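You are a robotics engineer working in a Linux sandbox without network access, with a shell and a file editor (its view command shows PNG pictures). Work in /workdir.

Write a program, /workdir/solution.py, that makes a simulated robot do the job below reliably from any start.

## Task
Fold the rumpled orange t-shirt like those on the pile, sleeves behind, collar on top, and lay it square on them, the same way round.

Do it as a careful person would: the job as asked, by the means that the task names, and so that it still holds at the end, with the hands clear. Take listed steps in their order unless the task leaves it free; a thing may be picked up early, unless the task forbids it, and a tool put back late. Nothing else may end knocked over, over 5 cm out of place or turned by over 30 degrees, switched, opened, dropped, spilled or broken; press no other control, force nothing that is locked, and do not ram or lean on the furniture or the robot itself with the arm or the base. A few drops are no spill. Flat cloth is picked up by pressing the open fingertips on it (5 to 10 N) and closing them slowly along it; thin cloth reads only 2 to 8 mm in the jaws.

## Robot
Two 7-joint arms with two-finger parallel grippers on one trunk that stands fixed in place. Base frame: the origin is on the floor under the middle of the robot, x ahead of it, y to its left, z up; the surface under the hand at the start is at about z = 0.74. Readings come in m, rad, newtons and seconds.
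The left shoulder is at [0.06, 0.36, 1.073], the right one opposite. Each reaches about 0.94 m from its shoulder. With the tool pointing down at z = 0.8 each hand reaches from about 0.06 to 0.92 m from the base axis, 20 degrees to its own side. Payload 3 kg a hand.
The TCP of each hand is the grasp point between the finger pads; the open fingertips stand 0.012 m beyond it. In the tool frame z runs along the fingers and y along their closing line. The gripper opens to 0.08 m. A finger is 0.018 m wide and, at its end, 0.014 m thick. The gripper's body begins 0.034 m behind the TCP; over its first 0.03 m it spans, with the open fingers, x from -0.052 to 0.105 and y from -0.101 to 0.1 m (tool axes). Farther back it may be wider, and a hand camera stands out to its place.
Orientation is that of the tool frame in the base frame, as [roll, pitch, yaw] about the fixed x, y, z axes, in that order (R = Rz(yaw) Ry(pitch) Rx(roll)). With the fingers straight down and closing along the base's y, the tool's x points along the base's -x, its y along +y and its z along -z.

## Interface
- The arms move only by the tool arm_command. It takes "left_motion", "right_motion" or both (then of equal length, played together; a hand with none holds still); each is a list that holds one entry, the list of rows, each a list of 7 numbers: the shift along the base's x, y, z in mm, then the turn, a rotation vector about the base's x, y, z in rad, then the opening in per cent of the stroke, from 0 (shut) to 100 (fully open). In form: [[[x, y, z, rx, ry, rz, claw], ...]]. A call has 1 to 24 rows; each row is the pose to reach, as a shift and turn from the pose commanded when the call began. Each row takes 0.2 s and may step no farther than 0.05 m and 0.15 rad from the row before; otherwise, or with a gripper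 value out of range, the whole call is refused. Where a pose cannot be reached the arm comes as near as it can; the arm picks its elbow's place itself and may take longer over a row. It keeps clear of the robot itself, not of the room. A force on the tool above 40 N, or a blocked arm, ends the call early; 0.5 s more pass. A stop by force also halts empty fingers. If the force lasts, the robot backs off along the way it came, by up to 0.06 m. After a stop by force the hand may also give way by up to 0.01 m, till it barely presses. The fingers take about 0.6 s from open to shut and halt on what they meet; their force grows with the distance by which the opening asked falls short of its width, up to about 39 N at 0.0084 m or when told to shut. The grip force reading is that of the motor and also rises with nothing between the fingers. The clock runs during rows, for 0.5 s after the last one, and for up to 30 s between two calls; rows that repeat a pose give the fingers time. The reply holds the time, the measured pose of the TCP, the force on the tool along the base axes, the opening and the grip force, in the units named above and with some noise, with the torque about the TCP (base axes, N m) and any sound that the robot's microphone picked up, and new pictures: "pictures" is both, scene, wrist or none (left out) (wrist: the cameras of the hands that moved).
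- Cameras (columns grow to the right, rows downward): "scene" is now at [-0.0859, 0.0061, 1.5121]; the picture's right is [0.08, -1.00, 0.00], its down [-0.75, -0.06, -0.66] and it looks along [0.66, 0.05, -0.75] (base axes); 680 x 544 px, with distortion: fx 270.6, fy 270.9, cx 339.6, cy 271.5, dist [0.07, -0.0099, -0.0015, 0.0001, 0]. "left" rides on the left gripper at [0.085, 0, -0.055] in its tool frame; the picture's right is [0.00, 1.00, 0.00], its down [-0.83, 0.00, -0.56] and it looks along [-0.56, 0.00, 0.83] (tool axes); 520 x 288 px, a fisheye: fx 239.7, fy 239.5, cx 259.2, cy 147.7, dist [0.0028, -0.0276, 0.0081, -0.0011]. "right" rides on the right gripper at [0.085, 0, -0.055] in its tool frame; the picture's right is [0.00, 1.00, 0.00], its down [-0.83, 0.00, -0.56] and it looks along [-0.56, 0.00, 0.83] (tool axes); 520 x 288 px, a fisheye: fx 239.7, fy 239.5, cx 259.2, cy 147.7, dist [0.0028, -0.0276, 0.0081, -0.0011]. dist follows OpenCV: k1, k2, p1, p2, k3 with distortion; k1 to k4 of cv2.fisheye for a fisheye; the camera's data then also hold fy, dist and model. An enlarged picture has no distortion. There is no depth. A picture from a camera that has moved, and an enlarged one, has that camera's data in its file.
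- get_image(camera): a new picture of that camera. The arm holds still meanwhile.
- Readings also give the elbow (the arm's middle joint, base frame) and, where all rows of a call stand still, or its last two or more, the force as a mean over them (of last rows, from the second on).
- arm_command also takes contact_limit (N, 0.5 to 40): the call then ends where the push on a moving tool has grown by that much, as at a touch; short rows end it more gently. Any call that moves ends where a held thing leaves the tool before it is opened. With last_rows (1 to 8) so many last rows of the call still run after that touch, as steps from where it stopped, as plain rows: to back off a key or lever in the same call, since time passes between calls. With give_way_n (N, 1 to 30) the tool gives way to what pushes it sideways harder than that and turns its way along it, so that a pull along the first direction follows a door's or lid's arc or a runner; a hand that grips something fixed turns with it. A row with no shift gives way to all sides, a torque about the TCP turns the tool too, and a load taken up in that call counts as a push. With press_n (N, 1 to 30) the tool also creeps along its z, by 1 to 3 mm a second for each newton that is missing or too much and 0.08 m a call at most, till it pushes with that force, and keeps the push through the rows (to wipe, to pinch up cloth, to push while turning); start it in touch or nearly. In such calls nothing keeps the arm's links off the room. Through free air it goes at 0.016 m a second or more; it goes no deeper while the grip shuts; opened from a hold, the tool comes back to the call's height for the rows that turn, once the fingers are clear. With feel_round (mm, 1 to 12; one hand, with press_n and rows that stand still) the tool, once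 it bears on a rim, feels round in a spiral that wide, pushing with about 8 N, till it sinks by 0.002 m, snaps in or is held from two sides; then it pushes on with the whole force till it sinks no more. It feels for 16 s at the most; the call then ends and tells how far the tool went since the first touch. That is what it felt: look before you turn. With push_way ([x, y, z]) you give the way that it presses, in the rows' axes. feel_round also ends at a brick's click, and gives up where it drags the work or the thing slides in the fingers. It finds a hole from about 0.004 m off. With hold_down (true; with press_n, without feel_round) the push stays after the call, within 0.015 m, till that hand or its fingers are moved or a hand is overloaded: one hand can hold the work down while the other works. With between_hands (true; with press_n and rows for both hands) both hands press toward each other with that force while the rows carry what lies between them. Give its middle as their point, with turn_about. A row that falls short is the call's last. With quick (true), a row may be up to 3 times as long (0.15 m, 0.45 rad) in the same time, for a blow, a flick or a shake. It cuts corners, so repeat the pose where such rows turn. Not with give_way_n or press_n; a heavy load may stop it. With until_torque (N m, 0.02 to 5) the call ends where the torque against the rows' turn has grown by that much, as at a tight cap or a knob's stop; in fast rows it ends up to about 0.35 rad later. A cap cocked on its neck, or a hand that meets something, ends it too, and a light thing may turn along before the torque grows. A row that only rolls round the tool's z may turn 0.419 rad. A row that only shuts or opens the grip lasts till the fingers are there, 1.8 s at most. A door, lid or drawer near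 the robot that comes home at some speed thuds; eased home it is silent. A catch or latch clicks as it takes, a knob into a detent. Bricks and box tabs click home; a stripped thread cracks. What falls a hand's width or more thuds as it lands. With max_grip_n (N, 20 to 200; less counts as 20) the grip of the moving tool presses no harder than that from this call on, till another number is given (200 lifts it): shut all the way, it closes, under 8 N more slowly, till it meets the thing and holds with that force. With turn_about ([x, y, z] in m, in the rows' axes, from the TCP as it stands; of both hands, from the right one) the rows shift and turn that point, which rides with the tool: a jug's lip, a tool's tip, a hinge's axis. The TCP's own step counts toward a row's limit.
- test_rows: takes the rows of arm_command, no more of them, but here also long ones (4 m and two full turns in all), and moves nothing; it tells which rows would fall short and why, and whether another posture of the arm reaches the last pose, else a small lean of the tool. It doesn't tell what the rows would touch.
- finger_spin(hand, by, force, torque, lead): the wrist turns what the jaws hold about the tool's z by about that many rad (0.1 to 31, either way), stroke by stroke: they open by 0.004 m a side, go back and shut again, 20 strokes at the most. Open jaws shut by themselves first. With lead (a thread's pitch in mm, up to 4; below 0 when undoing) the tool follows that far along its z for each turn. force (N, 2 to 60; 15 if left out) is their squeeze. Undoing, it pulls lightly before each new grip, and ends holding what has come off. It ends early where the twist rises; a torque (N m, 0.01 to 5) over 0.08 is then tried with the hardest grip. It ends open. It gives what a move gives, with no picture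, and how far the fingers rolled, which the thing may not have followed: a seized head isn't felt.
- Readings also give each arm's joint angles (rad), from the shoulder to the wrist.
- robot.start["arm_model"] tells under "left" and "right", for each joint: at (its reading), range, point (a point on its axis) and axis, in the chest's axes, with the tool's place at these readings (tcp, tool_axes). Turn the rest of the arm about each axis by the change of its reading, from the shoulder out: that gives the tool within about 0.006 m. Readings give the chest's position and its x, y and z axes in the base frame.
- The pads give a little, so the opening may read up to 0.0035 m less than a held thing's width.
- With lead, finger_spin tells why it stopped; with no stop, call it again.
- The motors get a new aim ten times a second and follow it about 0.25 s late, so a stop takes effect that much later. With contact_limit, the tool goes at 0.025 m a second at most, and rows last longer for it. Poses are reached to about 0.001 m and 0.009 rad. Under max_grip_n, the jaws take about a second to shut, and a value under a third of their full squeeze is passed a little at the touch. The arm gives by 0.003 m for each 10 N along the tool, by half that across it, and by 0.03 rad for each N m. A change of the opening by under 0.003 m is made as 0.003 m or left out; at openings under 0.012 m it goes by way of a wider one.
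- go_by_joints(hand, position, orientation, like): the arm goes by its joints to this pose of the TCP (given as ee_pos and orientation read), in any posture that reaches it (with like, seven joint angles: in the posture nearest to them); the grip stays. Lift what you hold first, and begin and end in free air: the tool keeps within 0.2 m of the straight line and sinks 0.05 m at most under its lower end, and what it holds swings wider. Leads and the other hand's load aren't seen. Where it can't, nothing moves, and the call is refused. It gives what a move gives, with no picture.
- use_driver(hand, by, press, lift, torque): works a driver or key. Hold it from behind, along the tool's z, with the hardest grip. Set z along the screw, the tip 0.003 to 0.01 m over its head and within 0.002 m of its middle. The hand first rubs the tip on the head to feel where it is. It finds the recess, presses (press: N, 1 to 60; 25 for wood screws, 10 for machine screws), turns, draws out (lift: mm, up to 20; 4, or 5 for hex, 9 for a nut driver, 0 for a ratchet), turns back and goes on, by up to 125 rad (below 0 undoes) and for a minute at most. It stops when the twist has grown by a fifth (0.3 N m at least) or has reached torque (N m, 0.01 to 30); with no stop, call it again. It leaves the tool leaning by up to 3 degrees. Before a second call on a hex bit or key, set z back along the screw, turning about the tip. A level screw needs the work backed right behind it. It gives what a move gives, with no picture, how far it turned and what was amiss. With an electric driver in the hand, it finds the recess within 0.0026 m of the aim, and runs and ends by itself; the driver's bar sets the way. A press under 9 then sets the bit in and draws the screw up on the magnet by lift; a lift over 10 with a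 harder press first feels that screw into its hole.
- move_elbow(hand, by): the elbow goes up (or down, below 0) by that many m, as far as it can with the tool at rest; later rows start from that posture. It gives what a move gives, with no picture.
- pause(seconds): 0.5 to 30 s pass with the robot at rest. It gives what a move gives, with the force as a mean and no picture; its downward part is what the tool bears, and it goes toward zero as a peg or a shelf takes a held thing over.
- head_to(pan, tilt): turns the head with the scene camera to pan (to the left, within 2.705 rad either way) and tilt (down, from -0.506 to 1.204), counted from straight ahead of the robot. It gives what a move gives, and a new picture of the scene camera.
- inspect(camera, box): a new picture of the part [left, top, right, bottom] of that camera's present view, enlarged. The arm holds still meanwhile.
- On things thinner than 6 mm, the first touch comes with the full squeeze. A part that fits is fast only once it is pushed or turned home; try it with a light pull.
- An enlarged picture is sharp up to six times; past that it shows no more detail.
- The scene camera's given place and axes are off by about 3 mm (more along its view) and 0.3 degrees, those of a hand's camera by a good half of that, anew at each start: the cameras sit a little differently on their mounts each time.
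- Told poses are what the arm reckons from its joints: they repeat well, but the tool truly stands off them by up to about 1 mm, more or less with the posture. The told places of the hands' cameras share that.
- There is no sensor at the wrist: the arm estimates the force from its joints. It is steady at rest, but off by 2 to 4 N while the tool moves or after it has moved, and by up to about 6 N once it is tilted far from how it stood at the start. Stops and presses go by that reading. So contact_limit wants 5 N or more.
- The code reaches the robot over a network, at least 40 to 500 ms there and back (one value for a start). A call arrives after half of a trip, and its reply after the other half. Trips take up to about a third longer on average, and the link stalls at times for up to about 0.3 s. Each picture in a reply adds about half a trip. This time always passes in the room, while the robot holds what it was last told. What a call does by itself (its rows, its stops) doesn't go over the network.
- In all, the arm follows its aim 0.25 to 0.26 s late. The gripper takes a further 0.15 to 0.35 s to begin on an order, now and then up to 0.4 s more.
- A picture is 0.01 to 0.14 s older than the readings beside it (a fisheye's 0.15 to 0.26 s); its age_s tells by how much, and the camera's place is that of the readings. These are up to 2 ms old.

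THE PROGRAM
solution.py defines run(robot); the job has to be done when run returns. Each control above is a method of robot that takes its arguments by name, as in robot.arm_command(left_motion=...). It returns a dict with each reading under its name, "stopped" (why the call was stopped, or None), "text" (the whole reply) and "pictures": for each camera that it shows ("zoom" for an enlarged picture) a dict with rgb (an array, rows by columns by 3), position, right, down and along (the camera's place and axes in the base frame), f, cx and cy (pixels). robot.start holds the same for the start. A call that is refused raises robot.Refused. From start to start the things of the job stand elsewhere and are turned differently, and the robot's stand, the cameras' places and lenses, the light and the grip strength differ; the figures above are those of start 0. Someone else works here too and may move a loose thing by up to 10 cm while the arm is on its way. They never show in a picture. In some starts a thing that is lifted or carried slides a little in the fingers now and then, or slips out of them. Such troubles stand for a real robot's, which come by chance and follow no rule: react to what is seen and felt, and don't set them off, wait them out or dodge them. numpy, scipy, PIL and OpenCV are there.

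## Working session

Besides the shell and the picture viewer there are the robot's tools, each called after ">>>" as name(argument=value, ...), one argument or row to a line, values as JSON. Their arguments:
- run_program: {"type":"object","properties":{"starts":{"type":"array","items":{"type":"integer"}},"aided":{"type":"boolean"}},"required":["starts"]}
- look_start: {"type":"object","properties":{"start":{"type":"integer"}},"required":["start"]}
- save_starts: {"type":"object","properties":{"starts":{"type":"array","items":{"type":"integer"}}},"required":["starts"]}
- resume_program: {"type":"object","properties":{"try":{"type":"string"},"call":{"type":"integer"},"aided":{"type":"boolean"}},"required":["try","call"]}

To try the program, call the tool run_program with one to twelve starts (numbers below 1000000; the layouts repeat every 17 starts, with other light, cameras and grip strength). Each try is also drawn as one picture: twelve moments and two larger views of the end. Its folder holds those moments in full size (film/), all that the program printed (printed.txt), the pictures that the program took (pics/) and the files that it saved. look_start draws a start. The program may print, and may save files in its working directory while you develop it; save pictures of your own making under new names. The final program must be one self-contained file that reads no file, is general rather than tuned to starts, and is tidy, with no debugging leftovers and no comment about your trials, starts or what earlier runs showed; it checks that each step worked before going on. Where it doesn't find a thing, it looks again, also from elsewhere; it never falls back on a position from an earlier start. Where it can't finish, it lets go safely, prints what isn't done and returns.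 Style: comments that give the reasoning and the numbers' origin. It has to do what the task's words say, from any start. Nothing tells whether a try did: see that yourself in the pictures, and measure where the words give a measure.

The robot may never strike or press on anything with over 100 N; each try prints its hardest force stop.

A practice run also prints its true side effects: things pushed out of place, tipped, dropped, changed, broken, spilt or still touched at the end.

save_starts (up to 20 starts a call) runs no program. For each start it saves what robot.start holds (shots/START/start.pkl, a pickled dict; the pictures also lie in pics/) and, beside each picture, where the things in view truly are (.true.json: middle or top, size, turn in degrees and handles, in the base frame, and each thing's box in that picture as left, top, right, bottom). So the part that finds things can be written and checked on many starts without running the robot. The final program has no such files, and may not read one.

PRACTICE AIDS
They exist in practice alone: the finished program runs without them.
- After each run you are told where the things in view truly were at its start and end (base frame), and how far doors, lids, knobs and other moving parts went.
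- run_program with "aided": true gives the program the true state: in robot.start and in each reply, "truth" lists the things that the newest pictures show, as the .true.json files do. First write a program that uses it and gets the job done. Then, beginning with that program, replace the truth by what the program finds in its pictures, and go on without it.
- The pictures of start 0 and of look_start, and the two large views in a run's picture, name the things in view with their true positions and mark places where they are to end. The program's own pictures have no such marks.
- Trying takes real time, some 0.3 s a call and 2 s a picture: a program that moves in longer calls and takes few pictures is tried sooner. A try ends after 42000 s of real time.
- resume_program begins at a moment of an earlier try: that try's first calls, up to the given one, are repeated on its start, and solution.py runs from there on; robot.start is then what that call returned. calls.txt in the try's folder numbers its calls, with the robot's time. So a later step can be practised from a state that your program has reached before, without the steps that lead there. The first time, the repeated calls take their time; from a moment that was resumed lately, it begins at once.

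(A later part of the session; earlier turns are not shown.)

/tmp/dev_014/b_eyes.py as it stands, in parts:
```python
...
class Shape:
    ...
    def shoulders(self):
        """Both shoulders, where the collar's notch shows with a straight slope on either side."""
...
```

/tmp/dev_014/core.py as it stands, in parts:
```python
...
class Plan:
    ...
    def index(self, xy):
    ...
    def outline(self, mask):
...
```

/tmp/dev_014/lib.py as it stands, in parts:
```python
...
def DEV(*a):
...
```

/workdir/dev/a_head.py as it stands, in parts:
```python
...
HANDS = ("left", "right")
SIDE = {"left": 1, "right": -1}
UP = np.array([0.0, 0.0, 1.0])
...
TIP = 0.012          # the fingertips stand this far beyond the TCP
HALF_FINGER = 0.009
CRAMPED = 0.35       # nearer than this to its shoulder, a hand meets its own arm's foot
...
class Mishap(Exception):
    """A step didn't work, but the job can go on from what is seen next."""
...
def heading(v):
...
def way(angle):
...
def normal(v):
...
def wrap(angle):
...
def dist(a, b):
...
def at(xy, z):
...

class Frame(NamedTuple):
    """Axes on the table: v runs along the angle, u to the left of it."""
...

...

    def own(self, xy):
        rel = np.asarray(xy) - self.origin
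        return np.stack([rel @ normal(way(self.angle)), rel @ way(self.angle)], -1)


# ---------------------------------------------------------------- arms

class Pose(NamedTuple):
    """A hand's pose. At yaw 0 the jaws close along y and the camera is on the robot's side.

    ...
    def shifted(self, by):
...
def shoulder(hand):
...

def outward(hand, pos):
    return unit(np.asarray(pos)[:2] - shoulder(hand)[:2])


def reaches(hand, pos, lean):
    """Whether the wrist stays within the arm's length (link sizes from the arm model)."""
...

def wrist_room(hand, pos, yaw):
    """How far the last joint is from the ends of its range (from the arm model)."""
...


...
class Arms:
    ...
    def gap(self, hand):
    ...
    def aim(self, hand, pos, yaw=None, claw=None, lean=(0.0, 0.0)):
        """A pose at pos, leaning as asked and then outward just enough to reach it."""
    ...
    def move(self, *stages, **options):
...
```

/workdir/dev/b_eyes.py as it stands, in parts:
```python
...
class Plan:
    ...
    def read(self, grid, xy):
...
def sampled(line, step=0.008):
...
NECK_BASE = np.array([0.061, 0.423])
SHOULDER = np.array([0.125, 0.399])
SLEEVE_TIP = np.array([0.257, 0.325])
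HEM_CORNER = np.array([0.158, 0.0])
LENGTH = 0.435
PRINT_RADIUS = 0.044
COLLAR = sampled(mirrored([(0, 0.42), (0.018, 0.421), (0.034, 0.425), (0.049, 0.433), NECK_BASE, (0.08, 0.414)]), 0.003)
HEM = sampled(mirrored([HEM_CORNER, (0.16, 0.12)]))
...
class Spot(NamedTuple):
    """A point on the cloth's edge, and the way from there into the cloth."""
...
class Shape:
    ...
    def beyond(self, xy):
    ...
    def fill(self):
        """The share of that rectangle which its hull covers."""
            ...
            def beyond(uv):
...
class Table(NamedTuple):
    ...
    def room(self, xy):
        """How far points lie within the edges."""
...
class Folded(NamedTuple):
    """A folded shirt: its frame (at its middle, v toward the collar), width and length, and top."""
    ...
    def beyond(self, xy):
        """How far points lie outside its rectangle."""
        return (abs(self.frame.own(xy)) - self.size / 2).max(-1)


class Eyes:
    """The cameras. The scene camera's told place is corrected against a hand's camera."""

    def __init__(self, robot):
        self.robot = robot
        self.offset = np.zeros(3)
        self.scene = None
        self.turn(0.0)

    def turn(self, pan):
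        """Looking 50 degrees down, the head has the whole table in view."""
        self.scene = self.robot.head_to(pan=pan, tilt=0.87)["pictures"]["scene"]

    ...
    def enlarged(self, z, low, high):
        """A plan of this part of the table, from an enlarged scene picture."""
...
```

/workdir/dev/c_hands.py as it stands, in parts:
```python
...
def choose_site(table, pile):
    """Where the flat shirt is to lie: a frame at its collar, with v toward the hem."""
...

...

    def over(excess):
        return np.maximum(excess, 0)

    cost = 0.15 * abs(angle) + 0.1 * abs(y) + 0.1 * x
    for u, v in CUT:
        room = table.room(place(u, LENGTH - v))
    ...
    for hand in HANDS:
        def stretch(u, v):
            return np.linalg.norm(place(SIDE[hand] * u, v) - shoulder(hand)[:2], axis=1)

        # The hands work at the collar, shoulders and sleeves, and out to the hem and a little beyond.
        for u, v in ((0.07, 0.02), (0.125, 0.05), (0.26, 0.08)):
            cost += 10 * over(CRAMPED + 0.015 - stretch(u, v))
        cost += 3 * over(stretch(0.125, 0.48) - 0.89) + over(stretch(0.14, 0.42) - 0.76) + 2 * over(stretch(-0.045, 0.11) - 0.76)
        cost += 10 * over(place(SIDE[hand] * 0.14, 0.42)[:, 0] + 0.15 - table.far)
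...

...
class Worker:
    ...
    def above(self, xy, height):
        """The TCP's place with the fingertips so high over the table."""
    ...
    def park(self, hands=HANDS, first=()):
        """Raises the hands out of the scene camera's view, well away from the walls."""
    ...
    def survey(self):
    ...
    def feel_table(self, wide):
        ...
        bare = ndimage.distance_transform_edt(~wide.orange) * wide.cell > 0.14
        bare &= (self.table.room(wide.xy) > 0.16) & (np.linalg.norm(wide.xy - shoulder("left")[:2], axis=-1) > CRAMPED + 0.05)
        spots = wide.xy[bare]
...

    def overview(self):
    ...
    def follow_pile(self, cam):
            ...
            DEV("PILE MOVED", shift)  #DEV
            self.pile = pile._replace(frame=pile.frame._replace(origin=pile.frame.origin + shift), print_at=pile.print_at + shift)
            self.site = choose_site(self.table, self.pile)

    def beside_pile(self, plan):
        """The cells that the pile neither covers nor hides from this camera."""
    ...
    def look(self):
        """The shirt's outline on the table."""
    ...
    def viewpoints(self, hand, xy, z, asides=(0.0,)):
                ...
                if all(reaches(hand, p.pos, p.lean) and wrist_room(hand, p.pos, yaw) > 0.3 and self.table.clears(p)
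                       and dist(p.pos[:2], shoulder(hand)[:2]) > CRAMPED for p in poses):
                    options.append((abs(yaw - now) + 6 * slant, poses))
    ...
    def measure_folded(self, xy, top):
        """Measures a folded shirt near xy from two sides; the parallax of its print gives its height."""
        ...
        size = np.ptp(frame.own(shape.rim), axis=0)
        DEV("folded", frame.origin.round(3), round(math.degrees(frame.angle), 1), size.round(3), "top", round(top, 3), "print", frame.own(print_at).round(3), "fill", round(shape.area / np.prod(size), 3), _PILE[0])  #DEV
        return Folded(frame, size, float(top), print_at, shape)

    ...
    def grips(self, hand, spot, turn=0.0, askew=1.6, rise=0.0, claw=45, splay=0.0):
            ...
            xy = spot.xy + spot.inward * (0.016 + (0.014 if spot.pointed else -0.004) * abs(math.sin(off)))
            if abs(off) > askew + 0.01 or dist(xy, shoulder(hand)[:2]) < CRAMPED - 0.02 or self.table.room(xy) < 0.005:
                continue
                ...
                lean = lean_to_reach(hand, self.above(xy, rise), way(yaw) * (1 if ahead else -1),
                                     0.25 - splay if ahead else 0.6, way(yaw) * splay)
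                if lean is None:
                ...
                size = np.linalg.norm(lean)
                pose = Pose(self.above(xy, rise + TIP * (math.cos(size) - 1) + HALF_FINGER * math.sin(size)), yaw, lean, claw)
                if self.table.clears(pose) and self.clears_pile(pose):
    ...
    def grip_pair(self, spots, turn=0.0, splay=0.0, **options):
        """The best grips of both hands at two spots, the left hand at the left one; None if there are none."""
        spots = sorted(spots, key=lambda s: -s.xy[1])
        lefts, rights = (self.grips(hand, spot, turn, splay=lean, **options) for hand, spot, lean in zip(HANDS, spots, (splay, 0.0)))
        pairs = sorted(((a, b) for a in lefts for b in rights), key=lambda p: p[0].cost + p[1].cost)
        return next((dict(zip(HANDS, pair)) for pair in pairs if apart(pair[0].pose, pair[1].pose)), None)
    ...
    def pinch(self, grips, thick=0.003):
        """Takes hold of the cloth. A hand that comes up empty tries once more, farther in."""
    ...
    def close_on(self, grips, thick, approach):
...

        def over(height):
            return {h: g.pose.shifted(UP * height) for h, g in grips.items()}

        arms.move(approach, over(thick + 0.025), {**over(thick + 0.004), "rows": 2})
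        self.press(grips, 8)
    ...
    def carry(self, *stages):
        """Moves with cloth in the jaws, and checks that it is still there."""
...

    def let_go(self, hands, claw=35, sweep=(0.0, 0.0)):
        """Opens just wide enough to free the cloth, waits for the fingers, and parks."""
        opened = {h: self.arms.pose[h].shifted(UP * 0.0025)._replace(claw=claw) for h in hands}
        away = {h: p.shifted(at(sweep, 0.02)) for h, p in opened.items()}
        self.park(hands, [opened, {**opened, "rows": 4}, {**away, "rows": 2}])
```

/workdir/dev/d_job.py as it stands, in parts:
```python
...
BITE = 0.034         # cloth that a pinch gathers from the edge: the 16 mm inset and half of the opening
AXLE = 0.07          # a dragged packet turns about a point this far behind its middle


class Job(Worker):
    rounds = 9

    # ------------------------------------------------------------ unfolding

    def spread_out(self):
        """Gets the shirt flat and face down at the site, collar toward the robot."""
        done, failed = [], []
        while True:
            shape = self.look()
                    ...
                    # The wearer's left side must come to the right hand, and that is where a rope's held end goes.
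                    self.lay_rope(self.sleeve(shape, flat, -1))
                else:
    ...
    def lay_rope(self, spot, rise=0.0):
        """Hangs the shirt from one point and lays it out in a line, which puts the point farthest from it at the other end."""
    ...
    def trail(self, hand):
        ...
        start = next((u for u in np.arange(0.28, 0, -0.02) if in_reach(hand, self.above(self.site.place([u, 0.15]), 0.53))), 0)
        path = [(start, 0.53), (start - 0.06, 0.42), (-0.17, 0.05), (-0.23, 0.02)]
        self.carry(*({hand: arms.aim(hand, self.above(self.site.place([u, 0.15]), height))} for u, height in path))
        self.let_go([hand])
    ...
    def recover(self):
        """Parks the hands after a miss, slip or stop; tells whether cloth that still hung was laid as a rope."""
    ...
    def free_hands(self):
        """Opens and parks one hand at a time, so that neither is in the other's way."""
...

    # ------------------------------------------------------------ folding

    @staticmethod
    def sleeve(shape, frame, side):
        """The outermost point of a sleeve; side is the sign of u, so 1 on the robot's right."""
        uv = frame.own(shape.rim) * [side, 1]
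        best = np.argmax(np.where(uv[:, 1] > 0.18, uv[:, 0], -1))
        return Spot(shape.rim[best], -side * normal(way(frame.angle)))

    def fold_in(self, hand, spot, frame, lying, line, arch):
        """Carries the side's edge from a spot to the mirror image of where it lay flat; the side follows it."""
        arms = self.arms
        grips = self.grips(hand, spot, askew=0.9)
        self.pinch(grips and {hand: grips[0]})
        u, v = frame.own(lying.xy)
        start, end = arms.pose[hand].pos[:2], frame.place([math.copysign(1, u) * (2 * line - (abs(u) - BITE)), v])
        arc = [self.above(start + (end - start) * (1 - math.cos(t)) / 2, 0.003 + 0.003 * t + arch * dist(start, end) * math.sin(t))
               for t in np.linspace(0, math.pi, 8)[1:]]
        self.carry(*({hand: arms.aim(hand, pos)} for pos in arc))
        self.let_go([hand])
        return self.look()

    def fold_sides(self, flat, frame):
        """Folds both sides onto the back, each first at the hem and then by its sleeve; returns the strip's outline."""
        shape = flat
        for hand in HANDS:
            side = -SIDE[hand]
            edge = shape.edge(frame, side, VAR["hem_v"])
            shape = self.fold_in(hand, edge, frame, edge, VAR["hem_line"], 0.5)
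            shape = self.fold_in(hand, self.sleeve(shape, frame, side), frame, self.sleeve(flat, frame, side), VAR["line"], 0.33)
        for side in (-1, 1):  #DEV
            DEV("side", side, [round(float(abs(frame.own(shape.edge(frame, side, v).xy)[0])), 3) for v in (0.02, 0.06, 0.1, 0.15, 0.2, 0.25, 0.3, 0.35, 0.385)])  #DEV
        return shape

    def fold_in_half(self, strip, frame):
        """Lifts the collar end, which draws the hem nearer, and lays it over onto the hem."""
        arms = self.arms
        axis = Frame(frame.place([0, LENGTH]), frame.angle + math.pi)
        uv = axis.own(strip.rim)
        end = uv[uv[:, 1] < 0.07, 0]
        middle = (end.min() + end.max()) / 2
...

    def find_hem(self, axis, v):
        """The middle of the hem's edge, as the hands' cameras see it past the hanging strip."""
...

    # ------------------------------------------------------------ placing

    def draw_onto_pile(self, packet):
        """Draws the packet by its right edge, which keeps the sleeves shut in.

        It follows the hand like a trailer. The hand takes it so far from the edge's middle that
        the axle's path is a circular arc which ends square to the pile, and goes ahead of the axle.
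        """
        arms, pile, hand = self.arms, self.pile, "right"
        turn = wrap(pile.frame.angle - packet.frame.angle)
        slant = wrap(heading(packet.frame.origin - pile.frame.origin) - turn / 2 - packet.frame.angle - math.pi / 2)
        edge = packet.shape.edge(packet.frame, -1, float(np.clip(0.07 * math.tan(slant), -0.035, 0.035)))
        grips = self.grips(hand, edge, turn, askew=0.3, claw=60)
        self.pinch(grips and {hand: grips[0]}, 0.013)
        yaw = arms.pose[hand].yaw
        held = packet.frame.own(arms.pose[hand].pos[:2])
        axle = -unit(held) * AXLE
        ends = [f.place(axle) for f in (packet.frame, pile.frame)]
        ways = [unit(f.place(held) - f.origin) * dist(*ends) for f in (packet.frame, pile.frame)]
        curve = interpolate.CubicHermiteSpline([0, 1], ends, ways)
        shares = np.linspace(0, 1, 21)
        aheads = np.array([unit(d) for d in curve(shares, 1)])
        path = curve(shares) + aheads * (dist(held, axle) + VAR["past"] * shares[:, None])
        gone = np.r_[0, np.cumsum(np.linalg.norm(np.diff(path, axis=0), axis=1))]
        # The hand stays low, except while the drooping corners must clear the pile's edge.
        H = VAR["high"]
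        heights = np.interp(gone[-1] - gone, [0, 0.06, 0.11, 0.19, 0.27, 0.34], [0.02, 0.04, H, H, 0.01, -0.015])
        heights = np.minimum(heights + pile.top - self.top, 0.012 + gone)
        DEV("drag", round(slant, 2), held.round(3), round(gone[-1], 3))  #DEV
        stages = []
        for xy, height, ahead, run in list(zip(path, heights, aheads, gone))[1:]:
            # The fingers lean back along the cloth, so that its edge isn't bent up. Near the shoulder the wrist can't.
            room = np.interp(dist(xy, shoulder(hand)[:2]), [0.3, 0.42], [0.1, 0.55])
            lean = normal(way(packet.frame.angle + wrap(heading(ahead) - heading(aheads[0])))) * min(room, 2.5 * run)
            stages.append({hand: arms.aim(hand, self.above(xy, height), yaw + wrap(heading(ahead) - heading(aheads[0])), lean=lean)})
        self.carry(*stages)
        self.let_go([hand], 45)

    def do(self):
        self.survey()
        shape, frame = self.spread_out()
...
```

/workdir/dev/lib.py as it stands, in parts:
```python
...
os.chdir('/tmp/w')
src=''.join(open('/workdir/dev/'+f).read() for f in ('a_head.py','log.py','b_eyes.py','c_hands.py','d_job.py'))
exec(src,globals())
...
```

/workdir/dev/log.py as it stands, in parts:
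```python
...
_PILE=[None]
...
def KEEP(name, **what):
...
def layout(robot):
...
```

```bash
cd /workdir/dev; mkdir -p old/v17; cp a_head.py b_eyes.py c_hands.py d_job.py old/v17/; python3 - <<'EOF'
import re
def sub(f,a,b):
    s=open(f).read(); assert s.count(a)==1,(f,a,s.count(a)); open(f,'w').write(s.replace(a,b))

# ---- head
sub('a_head.py','''class Frame(NamedTuple):''','''def over(excess):
    return np.maximum(excess, 0)


class Frame(NamedTuple):''')
sub('a_head.py','''        return np.stack([rel @ normal(way(self.angle)), rel @ way(self.angle)], -1)
''','''        return np.stack([rel @ normal(way(self.angle)), rel @ way(self.angle)], -1)

    def slid(self, length, turn):
        """The frame after it has gone along its own u on a circular arc."""
        chord = length * np.sinc(turn / 2 / math.pi)
        return Frame(self.origin + normal(way(self.angle + turn / 2)) * chord, self.angle + turn)
''')
sub('a_head.py','''def outward(hand, pos):''','''def stretch(hand, xy):
    """The level distance from a hand's shoulder."""
    return np.linalg.norm(np.asarray(xy)[..., :2] - shoulder(hand)[:2], axis=-1)


def outward(hand, pos):''')

# ---- eyes
sub('b_eyes.py','''        return (abs(self.frame.own(xy)) - self.size / 2).max(-1)
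''','''        return (abs(self.frame.own(xy)) - self.size / 2).max(-1)

    def moved(self, frame):
        return self._replace(frame=frame, print_at=frame.place(self.frame.own(self.print_at)))

    def juts(self):
        """How far the outline sticks out beyond the run of its left, right, collar and fold edges."""
        uv = self.frame.own(self.shape.rim)
        found = []
        for k, sign in ((0, 1), (0, -1), (1, 1), (1, -1)):
            out = sign * uv[:, k]
            along = (out > 0) & (abs(uv[:, 1 - k]) < 0.4 * self.size[1 - k])
            found.append(out.max() - np.median(out[along]))
        return np.array(found)
''')

# ---- hands
s=open('c_hands.py').read()
s=s.replace('''    def over(excess):
        return np.maximum(excess, 0)

''','')
s=s.replace('0.1 * abs(y) + 0.1 * x','0.1 * abs(y - 0.07) + 0.1 * x')
s=s.replace('''        def stretch(u, v):
            return np.linalg.norm(place(SIDE[hand] * u, v) - shoulder(hand)[:2], axis=1)
''','''        def far(u, v):
            return stretch(hand, place(SIDE[hand] * u, v))
''').replace('0.015 - stretch(u, v)','0.015 - far(u, v)').replace('over(stretch(0.125, 0.48) - 0.89) + over(stretch(0.14, 0.42) - 0.76) + 2 * over(stretch(-0.045, 0.11) - 0.76)','over(far(0.125, 0.48) - 0.89) + over(far(0.14, 0.42) - 0.76) + 2 * over(far(-0.045, 0.11) - 0.76)')
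s=s.replace('(np.linalg.norm(wide.xy - shoulder("left")[:2], axis=-1) > CRAMPED + 0.05)','(stretch("left", wide.xy) > CRAMPED + 0.05)')
s=s.replace('dist(p.pos[:2], shoulder(hand)[:2]) > CRAMPED','stretch(hand, p.pos) > CRAMPED').replace('dist(xy, shoulder(hand)[:2]) < CRAMPED - 0.02','stretch(hand, xy) < CRAMPED - 0.02')
s=s.replace('self.pile = pile._replace(frame=pile.frame._replace(origin=pile.frame.origin + shift), print_at=pile.print_at + shift)','self.pile = pile.moved(pile.frame._replace(origin=pile.frame.origin + shift))')
s=s.replace('0.25 - splay if ahead else 0.6','0.33 - splay if ahead else 0.6')
s=s.replace('''        lefts, rights = (self.grips(hand, spot, turn, splay=lean, **options) for hand, spot, lean in zip(HANDS, spots, (splay, 0.0)))
''','''        # Leaning apart makes room between the arms, but beside the pile a hand must stay upright.
        lefts, rights = (self.grips(hand, spot, turn, splay=splay, **options) or self.grips(hand, spot, turn, **options)
                         for hand, spot in zip(HANDS, spots))
''')
s=s.replace('''        def over(height):
            return {h: g.pose.shifted(UP * height) for h, g in grips.items()}

        arms.move(approach, over(thick + 0.025), {**over(thick + 0.004), "rows": 2})''','''        def raised(height):
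            return {h: g.pose.shifted(UP * height) for h, g in grips.items()}

        arms.move(approach, raised(thick + 0.025), {**raised(thick + 0.004), "rows": 2})''')
s=s.replace('''        away = {h: p.shifted(at(sweep, 0.02)) for h, p in opened.items()}
        self.park(hands, [opened, {**opened, "rows": 4}, {**away, "rows": 2}])''','''        swept = {h: p.shifted(at(sweep, rise)) for h, p in opened.items()}
        self.park(hands, [opened, {**opened, "rows": 4}, {**swept, "rows": 3}])''')
s=s.replace('def let_go(self, hands, claw=35, sweep=(0.0, 0.0)):','def let_go(self, hands, claw=35, sweep=(0.0, 0.0), rise=0.02):')
s=s.replace('''        DEV("folded", frame.origin.round(3), round(math.degrees(frame.angle), 1), size.round(3), "top", round(top, 3), "print", frame.own(print_at).round(3), "fill", round(shape.area / np.prod(size), 3), _PILE[0])  #DEV
''','''        DEV("folded", frame.origin.round(3), round(math.degrees(frame.angle), 1), size.round(3), "top", round(top, 3), "print", frame.own(print_at).round(3), "fill", round(shape.fill(), 3), "juts", Folded(frame, size, 0, 0, shape).juts().round(3), _PILE[0])  #DEV
''')
open('c_hands.py','w').write(s)

# ---- job
s=open('d_job.py').read()
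s=s.replace('''AXLE = 0.07          # a dragged packet turns about a point this far behind its middle
''','''CARRY_U = 0.066      # the packet is carried so far to each side of its middle, just outside the collar
ROUNDING = 0.006     # a folded shirt's rounded edges lie this much wider and longer than its top is seen
''')
s=s.replace('self.lay_rope(self.sleeve(shape, flat, -1))','self.lay_rope(shape.edge(flat, -1, SLEEVE_V))')
s=s.replace('''        path = [(start, 0.53), (start - 0.06, 0.42), (-0.17, 0.05), (-0.23, 0.02)]
''','''        end = next((u for u in np.arange(-0.23, 0, 0.02) if self.pile.beyond(self.site.place([u, 0.15])) > 0.08), 0)
        path = [(start, 0.53), (start - 0.06, 0.42), (end + 0.06, 0.05), (end, 0.02)]
''')
head=s[:s.index('    # ------------------------------------------------------------ folding')]
open('d_job.py','w').write(head+'''    # ------------------------------------------------------------ folding

    def fold_in(self, hand, spot, frame, lying, line, arch):
        """Carries the side's edge from a spot to the mirror image of where it lay flat; the side follows it."""
        arms = self.arms
        grips = self.grips(hand, spot, askew=0.9)
        self.pinch(grips and {hand: grips[0]})
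        u, v = frame.own(lying.xy)
        start, end = arms.pose[hand].pos[:2], frame.place([math.copysign(1, u) * (2 * line - (abs(u) - BITE)), v])
        arc = [self.above(start + (end - start) * (1 - math.cos(t)) / 2, 0.003 + 0.003 * t + arch * dist(start, end) * math.sin(t))
               for t in np.linspace(0, math.pi, 8)[1:]]
        self.carry(*({hand: arms.aim(hand, pos)} for pos in arc))
        self.let_go([hand])
        return self.look()

    def fold_sides(self, flat, frame):
        """Folds both sides onto the back, each first at the hem and then by its sleeve; returns the strip's outline."""
        shape = flat
        for hand in HANDS:
            side = -SIDE[hand]
            edge = shape.edge(frame, side, VAR["hem_v"])
            shape = self.fold_in(hand, edge, frame, edge, VAR["hem_line"], 0.5)
            # That has drawn the sleeve some 2 cm toward the hem.
            shape = self.fold_in(hand, shape.edge(frame, side, SLEEVE_V - VAR["drawn"]), frame, flat.edge(frame, side, SLEEVE_V), VAR["line"], 0.33)
        widths = np.array([[abs(frame.own(shape.edge(frame, side, v).xy)[0]) for v in np.linspace(0.03, 0.38, 8)] for side in (-1, 1)])
        DEV("strip", (widths * 1000).round().astype(int).tolist())  #DEV
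        self.require(np.ptp(widths, axis=1).max() < 0.032 and abs(widths.sum(0).max() - self.pile.size[0]) < 0.035,
                     "the sides aren't folded straight")
        return shape

    def fold_in_half(self, strip, frame):
        """Lifts the collar end, which draws the hem nearer, and lays it over onto the hem."""
        arms = self.arms
        axis = Frame(frame.place([0, LENGTH]), frame.angle + math.pi)
        uv = axis.own(strip.rim)
        corners = uv[uv[:, 1] < 0.06, 0]
        # Close to the shoulders' corners, the pinches take in the folded sides too, which would else swing open.
        middle, half = (corners.min() + corners.max()) / 2, max(0.072, np.ptp(corners) / 2 - VAR["inset"])
        spots = [Spot(axis.place([u, uv[abs(uv[:, 0] - u) < 0.005, 1].min()]), way(axis.angle), False)
                 for u in (middle + half, middle - half)]
        self.pinch(self.grip_pair(spots, askew=0.3, splay=0.2), 0.007)
        held = {h: axis.own(arms.pose[h].pos[:2]) for h in HANDS}
        start = (held["left"] + held["right"]) / 2

        def line(u, v, height, back=0.0):
            return {h: arms.aim(h, self.above(axis.place(held[h] - start + [u, v]), height),
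                                lean=way(arms.pose[h].yaw) * 0.2 - way(axis.angle) * back) for h in HANDS}

        self.carry(line(start[0], start[1] + 0.02, 0.1), line(*start, VAR["lift"]), line(*start, VAR["lift"]))
        u, hem = self.find_hem(axis, start[1])
        # The shoulders end flush with the hem, so the fold comes halfway along the cloth between them.
        land = hem - BITE + VAR["land"]
        radius = (NECK_BASE[1] - 0.01) / 2 - BITE
        fold = land - radius
        DEV("half", start.round(3), round(half, 3), "hem", round(u, 3), round(hem, 3), "fold", round(fold, 3), [arms.gap(h) for h in HANDS])  #DEV
        arc = [line(u, fold + radius * math.sin(t), VAR["low"] + 0.13 * math.cos(t), VAR["lean"] * math.sin(t))
               for t in np.linspace(0, math.pi / 2, 5)[1:]]
        self.carry(line(u, min(start[1], fold), 0.15), *arc)
        self.let_go(HANDS, sweep=way(axis.angle) * VAR["sweep"], rise=VAR["rise"])
        self.look()  #DEV
        packet = self.measure_folded(axis.place([u, hem - 0.1]), self.top + 0.02)
        print_uv = packet.frame.own(packet.print_at)
        self.require(abs(packet.size - self.pile.size - ROUNDING).max() < 0.022 and packet.shape.fill() > 0.86, "the fold isn't square")
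        self.require(abs(print_uv[0]) < 0.018 and packet.size[1] / 2 - print_uv[1] > 0.145, "the collar doesn't lie flat in the middle")
        return packet

'''+s[s.index('    def find_hem'):s.index('    # ------------------------------------------------------------ placing')]+'''    # ------------------------------------------------------------ placing

    def fence(self, frame, side, bend, gap=0.0, height=0.0):
        """The right hand's pose with its open fingers along the foot of the pile, to push it toward that side of u.

        Both fingers bear alike when they stand off the middle by the path's bend times the square
        of the pile's friction radius, 8 cm. The lean keeps the gripper's body over the shirts.
        """
        lean = 0.15 if side > 0 else 0.45
        xy = frame.place([-side * (self.pile.size[0] / 2 + ROUNDING + TIP + gap), side * 0.08**2 * bend])
        return Pose(self.above(xy, 0.003 + height + tilt_rise(lean)), frame.angle + math.pi / 2, side * normal(way(frame.angle)) * lean, 100)

    def loading_place(self, packet):
        """Where both hands can lay the packet on the pile: where it is, or the nearest place that it can be slid to."""
        home = self.pile.frame

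        def cost(length, bend):
            frame = home.slid(length, length * bend)
            pile = self.pile.moved(frame)
            far = stretch("left", frame.place([CARRY_U, 0.07]))
            # Up to 0.76 m the left hand reaches upright; beyond that it has to lean more and more.
            total = 0.25 * length + 0.02 * abs(length * bend) + 0.03 * (length > 0) + over(far - 0.76) + 5 * over(far - 0.82)
            total += 5 * over(0.31 - stretch("right", frame.place([-CARRY_U, -0.12])))
            total += 5 * over(0.03 - self.table.room(pile.corners()).min())
            for share in np.linspace(0, 1, 4) if length else []:
                passing = self.pile.moved(home.slid(share * length, share * length * bend))
                total += 5 * over(0.04 - passing.beyond(packet.shape.rim).min())
                for side in (1, -1):
                    pose = self.fence(passing.frame, side, bend)
                    total += 5 * over(0.33 - stretch("right", pose.pos)) + (not reaches("right", pose.pos, pose.lean))
            return total

        options = [(0.0, 0.0)] + [(length, bend) for length in np.arange(0.06, 0.41, 0.02) for bend in np.arange(-3.5, 3.6, 0.5)]
        length, bend = min(options, key=lambda o: cost(*o))
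        DEV("loading", round(length, 2), bend, round(cost(length, bend), 3), "far", stretch("left", home.slid(length, length * bend).place([CARRY_U, 0.07])).round(3))  #DEV
        return home.slid(length, length * bend)

    def slide_pile(self, goal):
        """Pushes the pile to a frame, always square to its side, since a slanting push slips."""
        start = self.pile.frame
        length = dist(start.origin, goal.origin)
        if length < 0.02:
            return
        side = np.sign(start.own(goal.origin)[0])
        bend = wrap(goal.angle - start.angle) / length
        curve = interpolate.CubicHermiteSpline([0, 1], [start.origin, goal.origin],
                                               [side * normal(way(f.angle)) * length for f in (start, goal)])
        frames = [Frame(curve(s), heading(-side * normal(curve(s, 1)))) for s in np.linspace(0, 1, 9)]

        def pose(frame, *offsets):
            return {"right": self.fence(frame, side, bend, *offsets)}

        self.arms.move(pose(start, 0.025, 0.15), pose(start, 0.025, 0.03), {**pose(start, 0.025), "rows": 2})
        self.arms.move({**pose(start), "step": 0.012}, *({**pose(f), "step": 0.02} for f in frames[1:]),
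                       pose(goal), pose(goal, 0.025), pose(goal, 0.025, 0.12))
        self.pile = self.pile.moved(goal)

    def lay_on_pile(self, packet):
        """Hangs the packet from its collar end, both halves in each pinch, and lays it down from the fold on."""
        arms, pile = self.arms, self.pile
        turn = wrap(pile.frame.angle - packet.frame.angle)
        # The pinches stand well in from the end, to find the hem under the shoulders.
        spots = [Spot(packet.frame.place([u, packet.size[1] / 2 - VAR["deep"]]), -way(packet.frame.angle), False)
                 for u in (CARRY_U, -CARRY_U)]
        self.pinch(self.grip_pair(spots, turn, askew=0.3, claw=60, splay=0.28), 0.012)
        held = {h: packet.frame.own(arms.pose[h].pos[:2]) for h in HANDS}
        yaw = {h: arms.pose[h].yaw - packet.frame.angle for h in HANDS}
        hang = held["left"][1] + packet.size[1] / 2

        def line(frame, back, height):
            return {h: arms.aim(h, self.above(frame.place(held[h] - [0, back]), height), yaw[h] + frame.angle,
                                lean=way(yaw[h] + frame.angle) * 0.3) for h in HANDS}

        lifted = line(packet.frame, 0.095, hang + 0.13)
        self.carry(line(packet.frame, 0.0, 0.06), line(packet.frame, 0.045, 0.14), line(packet.frame, 0.095, 0.2), lifted, lifted)
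        DEV("hanging", round(hang, 3), [arms.gap(h) for h in HANDS])  #DEV
        self.require(self.hangs_short(), "the packet has fallen open")
        rise = pile.top - self.top
        target = Frame(pile.frame.place([0, VAR["past"]]), packet.frame.angle + turn)
        self.carry(*(line(target, 1.12 * hang, rise + hang + clear) for clear in (0.055, 0.03)))
        self.loaded = True
        self.carry(*(line(target, back * hang, rise + height * hang) for back, height in ((0.69, 0.75), (0.24, 0.37), (0, 0.125))))
        self.let_go(HANDS, 45, sweep=way(pile.frame.angle) * VAR["sweep2"])

    def hangs_short(self):
        """Whether the scene camera sees no cloth in the lowest 7 cm under the hands."""
        ends = [self.arms.pose[h].pos[:2] for h in HANDS]
        points = np.array([at(xy, self.top + z) for xy in np.linspace(*ends, 12) for z in np.linspace(0.01, 0.07, 7)])
        wide = self.overview()
        KEEP("raw", cam=self.eyes.enlarged(0.88, points[0, :2] - 0.25, points[0, :2] + 0.2).cam)  #DEV
        eye = wide.cam["position"]
        cast = eye[:2] + (points[:, :2] - eye[:2]) * (eye[2] - wide.z) / (eye[2] - points[:, 2:])
        DEV("hangs", wide.read(wide.orange & self.beside_pile(wide), cast).mean())  #DEV
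        return wide.read(wide.orange & self.beside_pile(wide), cast).mean() < 0.1

    def check_on_pile(self, packet):
        """The outline tells what overhangs the pile, and the print whether the packet lies back from an edge."""
        pile = self.pile
        laid = self.measure_folded(pile.frame.origin, pile.top + 0.02)
        uv = pile.frame.own(laid.shape.rim)
        off = pile.frame.own(laid.print_at) - packet.frame.own(packet.print_at)
        DEV("laid", "low", uv.min(0).round(3), "high", uv.max(0).round(3), "off", off.round(3))  #DEV
        self.require(laid.top > pile.top + 0.008 and pile.beyond(laid.shape.rim).max() < 0.025 and abs(off).max() < 0.02,
                     "the shirt doesn't lie square on the pile")

    def place(self, packet):
        self.pile = self.measure_folded(self.pile.frame.origin, self.pile.top)
        self.home = self.pile.frame
        self.slide_pile(self.loading_place(packet))
        if self.pile.frame is not self.home:
            self.pile = self.measure_folded(self.pile.frame.origin, self.pile.top)
        self.lay_on_pile(packet)
        self.check_on_pile(packet)

    def return_pile(self):
        if self.home is not None:
            self.slide_pile(self.home)
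            self.home = None
        self.park()

    def take_off_pile(self):
        """Lifts a badly laid shirt straight off the pile by its collar end."""
        pile = self.pile
        spot = Spot(pile.frame.place([0, 0.07]), -way(pile.frame.angle), False)
        self.loaded = False
        self.lay_rope(spot, pile.top - self.top + 0.008)

    # ------------------------------------------------------------ the whole job

    def require(self, good, fault):
        if not good:
            DEV("FAULT", fault)  #DEV
            if self.attempts > 0:
                raise Mishap(fault)
            self.faults.append(fault)

    def do(self):
        self.survey()
        while True:
            self.attempts -= 1
            self.rounds = 9
            try:
                if self.loaded:
                    self.take_off_pile()
                shape, frame = self.spread_out()
                DEV("FLAT", self.arms.reading["t"])  #DEV
                self.place(self.fold_in_half(self.fold_sides(shape, frame), frame))
                self.return_pile()
                c = self.pile.frame.origin; KEEP("endraw", cam=self.eyes.enlarged(0.79, c - 0.16, c + 0.16).cam)  #DEV
                return
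            except Mishap as mishap:
                DEV("RESTART", mishap)  #DEV
                self.recover()
                self.return_pile()
                if self.attempts == 0:
                    raise


VAR = {}


def VARY(k):  #DEV
    half = (dict(lean=0.3, low=0.02, rise=0.02, sweep=0.03), dict(lean=0.0, low=0.016, rise=0.0, sweep=0.04), dict(lean=0.2, low=0.017, rise=0.0, sweep=0.04))[k % 3]  #DEV
    return dict(**half, sweep2=(0.03, 0.0)[k % 2], land=(0.026, 0.036)[k // 2 % 2])  #DEV


def run(robot):
    k = layout(robot)  #DEV
    VAR.update(lift=0.24, hem_v=0.045, hem_line=0.084, line=0.09, drawn=0.022, inset=0.018, deep=0.012, past=0.003)  #DEV
    VAR.update(VARY(k))  #DEV
    DEV(k, VAR)  #DEV
    job = Job(robot)
    try:
        job.do()
    except (Mishap, GiveUp) as reason:
        print("Not done:", reason)
        DEV("NOT DONE", reason)  #DEV
        job.free_hands()
    for fault in job.faults:
        print("Not done neatly:", fault)
''')
sub('d_job.py','''class Job(Worker):
    rounds = 9
''','''class Job(Worker):
    def __init__(self, robot):
        super().__init__(robot)
        self.attempts = 2
        self.rounds = 0
        self.faults = []
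        self.home = None     # where the pile belongs, while it is slid away
        self.loaded = False  # whether the shirt has been laid on the pile
''')
sub('b_eyes.py','SHOULDER = np.array([0.125, 0.399])\n','')
sub('b_eyes.py','LENGTH = 0.435\n','LENGTH = 0.435\nSLEEVE_V = 0.305     # the middle of a sleeve\'s outer edge\n')
sub('c_hands.py','rise + TIP * (math.cos(size) - 1) + HALF_FINGER * math.sin(size))','rise + tilt_rise(size))')
sub('a_head.py','''def wrist_room(''','''def tilt_rise(lean):
    """How much higher the TCP must be for fingertips that lean about their closing line."""
    return TIP * (math.cos(lean) - 1) + HALF_FINGER * math.sin(lean)


def wrist_room(''')
EOF
./build.sh; cat fake.py; cat > t5.py <<'EOF'
import sys; sys.path.insert(0,'/workdir/dev')
from lib import *
import lib,types
lib.VERBOSE=False
P={0:(.529,-.428,32),1:(.411,-.374,33),2:(.582,-.482,-30),3:(.452,-.391,-14),4:(.706,-.412,16),5:(.585,-.509,-23),6:(.465,-.196,-9),7:(.615,-.278,-33),8:(.568,-.41,-5),9:(.461,-.435,-9),10:(.588,-.36,-23),11:(.639,-.433,6),12:(.525,-.298,-3),13:(.496,-.285,12),14:(.458,-.356,-25),15:(.497,-.406,-19),16:(.411,-.428,-31)}
for k,(x,y,a) in P.items():
    j=Job.__new__(Job); j.top=.74; j.table=Table(NEAR[k],NEAR[k]+.7,-.7,.7)
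    f=Frame(np.array([x,y]),math.radians(a)); j.pile=Folded(f,np.array([.177,.213]),.775,f.place([0,-.056]),None)
    site=choose_site(j.table,j.pile)
    pf=Frame(site.place([0,0.195]),site.angle); pk=Folded(pf,np.array([.185,.215]),.76,None,None)
    c=pk.corners(); c=pf.place(np.array([(1,1),(1,-1),(-1,-1),(-1,1),(1,1)])*pk.size/2)
    pk=pk._replace(shape=types.SimpleNamespace(rim=sampled(c)))
    g=j.loading_place(pk); j.pile=j.pile.moved(g)
    spots=[Spot(pf.place([u,.095]),-way(pf.angle),False) for u in (.066,-.066)]
    gp=j.grip_pair(spots,wrap(g.angle-pf.angle),askew=.3,claw=60,splay=.28)
    print(k,'site',site.origin.round(2),round(site.angle,1),'slide',round(dist(g.origin,f.origin),2),'turn',round(g.angle-f.angle,2),'to',g.origin.round(2),round(g.angle,2),'far',stretch('left',g.place([.066,.07])).round(3),'near',stretch('right',g.place([-.066,-.12])).round(3),'gap',j.pile.beyond(pk.shape.rim).min().round(3),gp and {h:(round(np.linalg.norm(q.pose.lean),2),round(q.pose.yaw-pf.angle,2)) for h,q in gp.items()})
EOF
python3 t5.py
```

```text
"""Kinematic stand-in: checks the rows' form and replays a picture."""
import sys,pickle,json,runpy,numpy as np,os,math
from scipy.spatial.transform import Rotation as R
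class Refused(Exception): pass
class Fake:
    Refused=Refused
    def __init__(s,k,pics=()):
        s.start=pickle.load(open(f'/workdir/shots/{k}/start.pkl','rb'))
        s.start['truth']=json.load(open(f'/workdir/shots/{k}/pics/000_scene.true.json'))['things']
        s.r=dict(s.start); s.t=0; s.pics=[pickle.load(open(f,'rb'))['cam'] for f in pics]
    def arm_command(s,pictures=None,**kw):
        r=dict(s.r); n=0
        for h in('left','right'):
            if h+'_motion' not in kw: continue
            rows=np.array(kw[h+'_motion'][0]); assert 1<=len(rows)<=24; n=len(rows)
            prev=np.zeros(7); m=3 if kw.get('quick') else 1
            for row in rows:
                assert np.linalg.norm(row[:3]-prev[:3])<=50*m,row
                assert (R.from_rotvec(row[3:6])*R.from_rotvec(prev[3:6]).inv()).magnitude()<=0.15*m
                assert np.linalg.norm(row[3:6]-prev[3:6])<=0.3*m
                prev=row
            p=np.array(r[h+'_ee_pos'])+prev[:3]/1000
            if 'press_n' in kw and p[2]<0.8: p[2]=0.7545
            ro=R.from_rotvec(prev[3:6])*R.from_euler('xyz',r[h+'_orientation'])
            sg=1 if h=='left' else -1
            az=lambda p:math.atan2(p[1]-0.36*sg,p[0]-0.06)
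            q=list(r[h+'_joint angles']); q[6]+=sg*(prev[5]-az(p)+az(r[h+'_ee_pos'])); r[h+'_joint angles']=q
            r[h+'_ee_pos']=[round(float(v),4) for v in p]; r[h+'_orientation']=list(ro.as_euler('xyz'))
            r[h+'_finger_gap']=max(0.004,prev[6]*0.0008); r[h+'_grip_force']=25 if prev[6]<1 else 0
            r[h+'_wrist_force']=[0,0,6 if 'press_n' in kw else 0]
        s.t+=n*0.2+0.7; r['t']=round(s.t,1); s.r=r
        return r
    def test_rows(s,**kw): return {'text':'all rows can be reached','stopped':None}
    def inspect(s,camera,box):
        assert box[2]>box[0] and box[3]>box[1]
        return {'pictures':{'zoom':s.pics[0] if s.pics else s.start['pictures'][camera]},'truth':s.start['truth'],'stopped':None}
    def get_image(s,camera):
        return {'pictures':{camera:s.start['pictures'][camera]},'truth':s.start['truth'],'stopped':None}
    def head_to(s,pan,tilt): return {**s.r,'pictures':s.start['pictures']}
    def pause(s,seconds): return s.r
if __name__=='__main__':
    pics=[os.path.abspath(f) for f in sys.argv[1:] if f.endswith('.pkl')]
    os.makedirs('/tmp/fk',exist_ok=True); os.chdir('/tmp/fk')
    for k in [int(a) for a in sys.argv[1:] if a.isdigit()]: print('=====',k); runpy.run_path('/workdir/solution.py')['run'](Fake(k,pics))
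0 site [0.35 0.05] -0.0 slide 0.08 turn 0.2 to [ 0.48 -0.36] 0.76 far 0.759 near 0.402 gap 0.131 {'left': (np.float64(0.28), np.float64(-1.57)), 'right': (np.float64(0.28), np.float64(1.57))}
1 site [0.32 0.08] -0.1 slide 0.0 turn 0.0 to [ 0.41 -0.37] 0.58 far 0.742 near 0.316 gap 0.154 {'left': (np.float64(0.28), np.float64(-1.57)), 'right': (np.float64(0.28), np.float64(1.57))}
2 site [0.34 0.06] -0.0 slide 0.27 turn 0.98 to [ 0.59 -0.21] 0.46 far 0.743 near 0.454 gap 0.05 {'left': (np.float64(0.28), np.float64(-1.57)), 'right': (np.float64(0.0), np.float64(1.57))}
3 site [0.35 0.07] -0.0 slide 0.16 turn 0.0 to [ 0.49 -0.24] -0.24 far 0.752 near 0.311 gap 0.106 {'left': (np.float64(0.28), np.float64(-1.57)), 'right': (np.float64(0.28), np.float64(1.57))}
4 site [0.44 0.01] -0.0 slide 0.16 turn 0.56 to [ 0.62 -0.28] 0.84 far 0.779 near 0.534 gap 0.042 {'left': (np.float64(0.28), np.float64(-1.57)), 'right': (np.float64(0.0), np.float64(1.57))}
5 site [0.34 0.06] -0.0 slide 0.25 turn 0.91 to [ 0.57 -0.26] 0.51 far 0.755 near 0.439 gap 0.073 {'left': (np.float64(0.28), np.float64(-1.57)), 'right': (np.float64(0.28), np.float64(1.57))}
6 site [0.36 0.25] -0.6 slide 0.06 turn 0.0 to [ 0.47 -0.14] -0.16 far 0.663 near 0.336 gap 0.064 {'left': (np.float64(0.28), np.float64(-1.57)), 'right': (np.float64(0.0), np.float64(1.57))}
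7 site [0.34 0.07] -0.1 slide 0.12 turn 0.42 to [ 0.66 -0.17] -0.16 far 0.826 near 0.491 gap 0.016 {'left': (np.float64(0.28), np.float64(-1.57)), 'right': (np.float64(0.0), np.float64(1.57))}
8 site [0.34 0.06] -0.0 slide 0.14 turn 0.49 to [ 0.55 -0.27] 0.4 far 0.757 near 0.402 gap 0.094 {'left': (np.float64(0.28), np.float64(-1.57)), 'right': (np.float64(0.28), np.float64(1.57))}
9 site [0.34 0.06] -0.0 slide 0.2 turn 0.0 to [ 0.49 -0.24] -0.16 far 0.746 near 0.313 gap 0.105 {'left': (np.float64(0.28), np.float64(-1.57)), 'right': (np.float64(0.28), np.float64(1.57))}
10 site [0.34 0.06] -0.0 slide 0.18 turn 0.63 to [ 0.6  -0.18] 0.23 far 0.755 near 0.449 gap 0.05 {'left': (np.float64(0.28), np.float64(-1.57)), 'right': (np.float64(0.0), np.float64(1.57))}
11 site [0.38 0.04] -0.0 slide 0.18 turn 0.45 to [ 0.58 -0.26] 0.55 far 0.762 near 0.455 gap 0.06 {'left': (np.float64(0.28), np.float64(-1.57)), 'right': (np.float64(0.0), np.float64(1.57))}
12 site [0.36 0.13] -0.2 slide 0.0 turn 0.0 to [ 0.52 -0.3 ] -0.05 far 0.803 near 0.342 gap 0.195 {'left': (np.float64(0.28), np.float64(-1.57)), 'right': (np.float64(0.28), np.float64(1.57))}
13 site [0.34 0.11] -0.2 slide 0.0 turn 0.0 to [ 0.5  -0.28] 0.21 far 0.749 near 0.333 gap 0.125 {'left': (np.float64(0.28), np.float64(-1.57)), 'right': (np.float64(0.28), np.float64(1.57))}
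14 site [0.36 0.12] -0.1 slide 0.12 turn 0.24 to [ 0.5  -0.24] -0.2 far 0.756 near 0.314 gap 0.156 {'left': (np.float64(0.28), np.float64(-1.57)), 'right': (np.float64(0.28), np.float64(1.57))}
15 site [0.34 0.07] -0.0 slide 0.14 turn 0.42 to [ 0.51 -0.27] 0.09 far 0.76 near 0.341 gap 0.145 {'left': (np.float64(0.28), np.float64(-1.57)), 'right': (np.float64(0.28), np.float64(1.57))}
16 site [0.32 0.02] -0.0 slide 0.22 turn 0.33 to [ 0.49 -0.22] -0.21 far 0.741 near 0.315 gap 0.043 {'left': (np.float64(0.28), np.float64(-1.57)), 'right': (np.float64(0.0), np.float64(1.57))}
```

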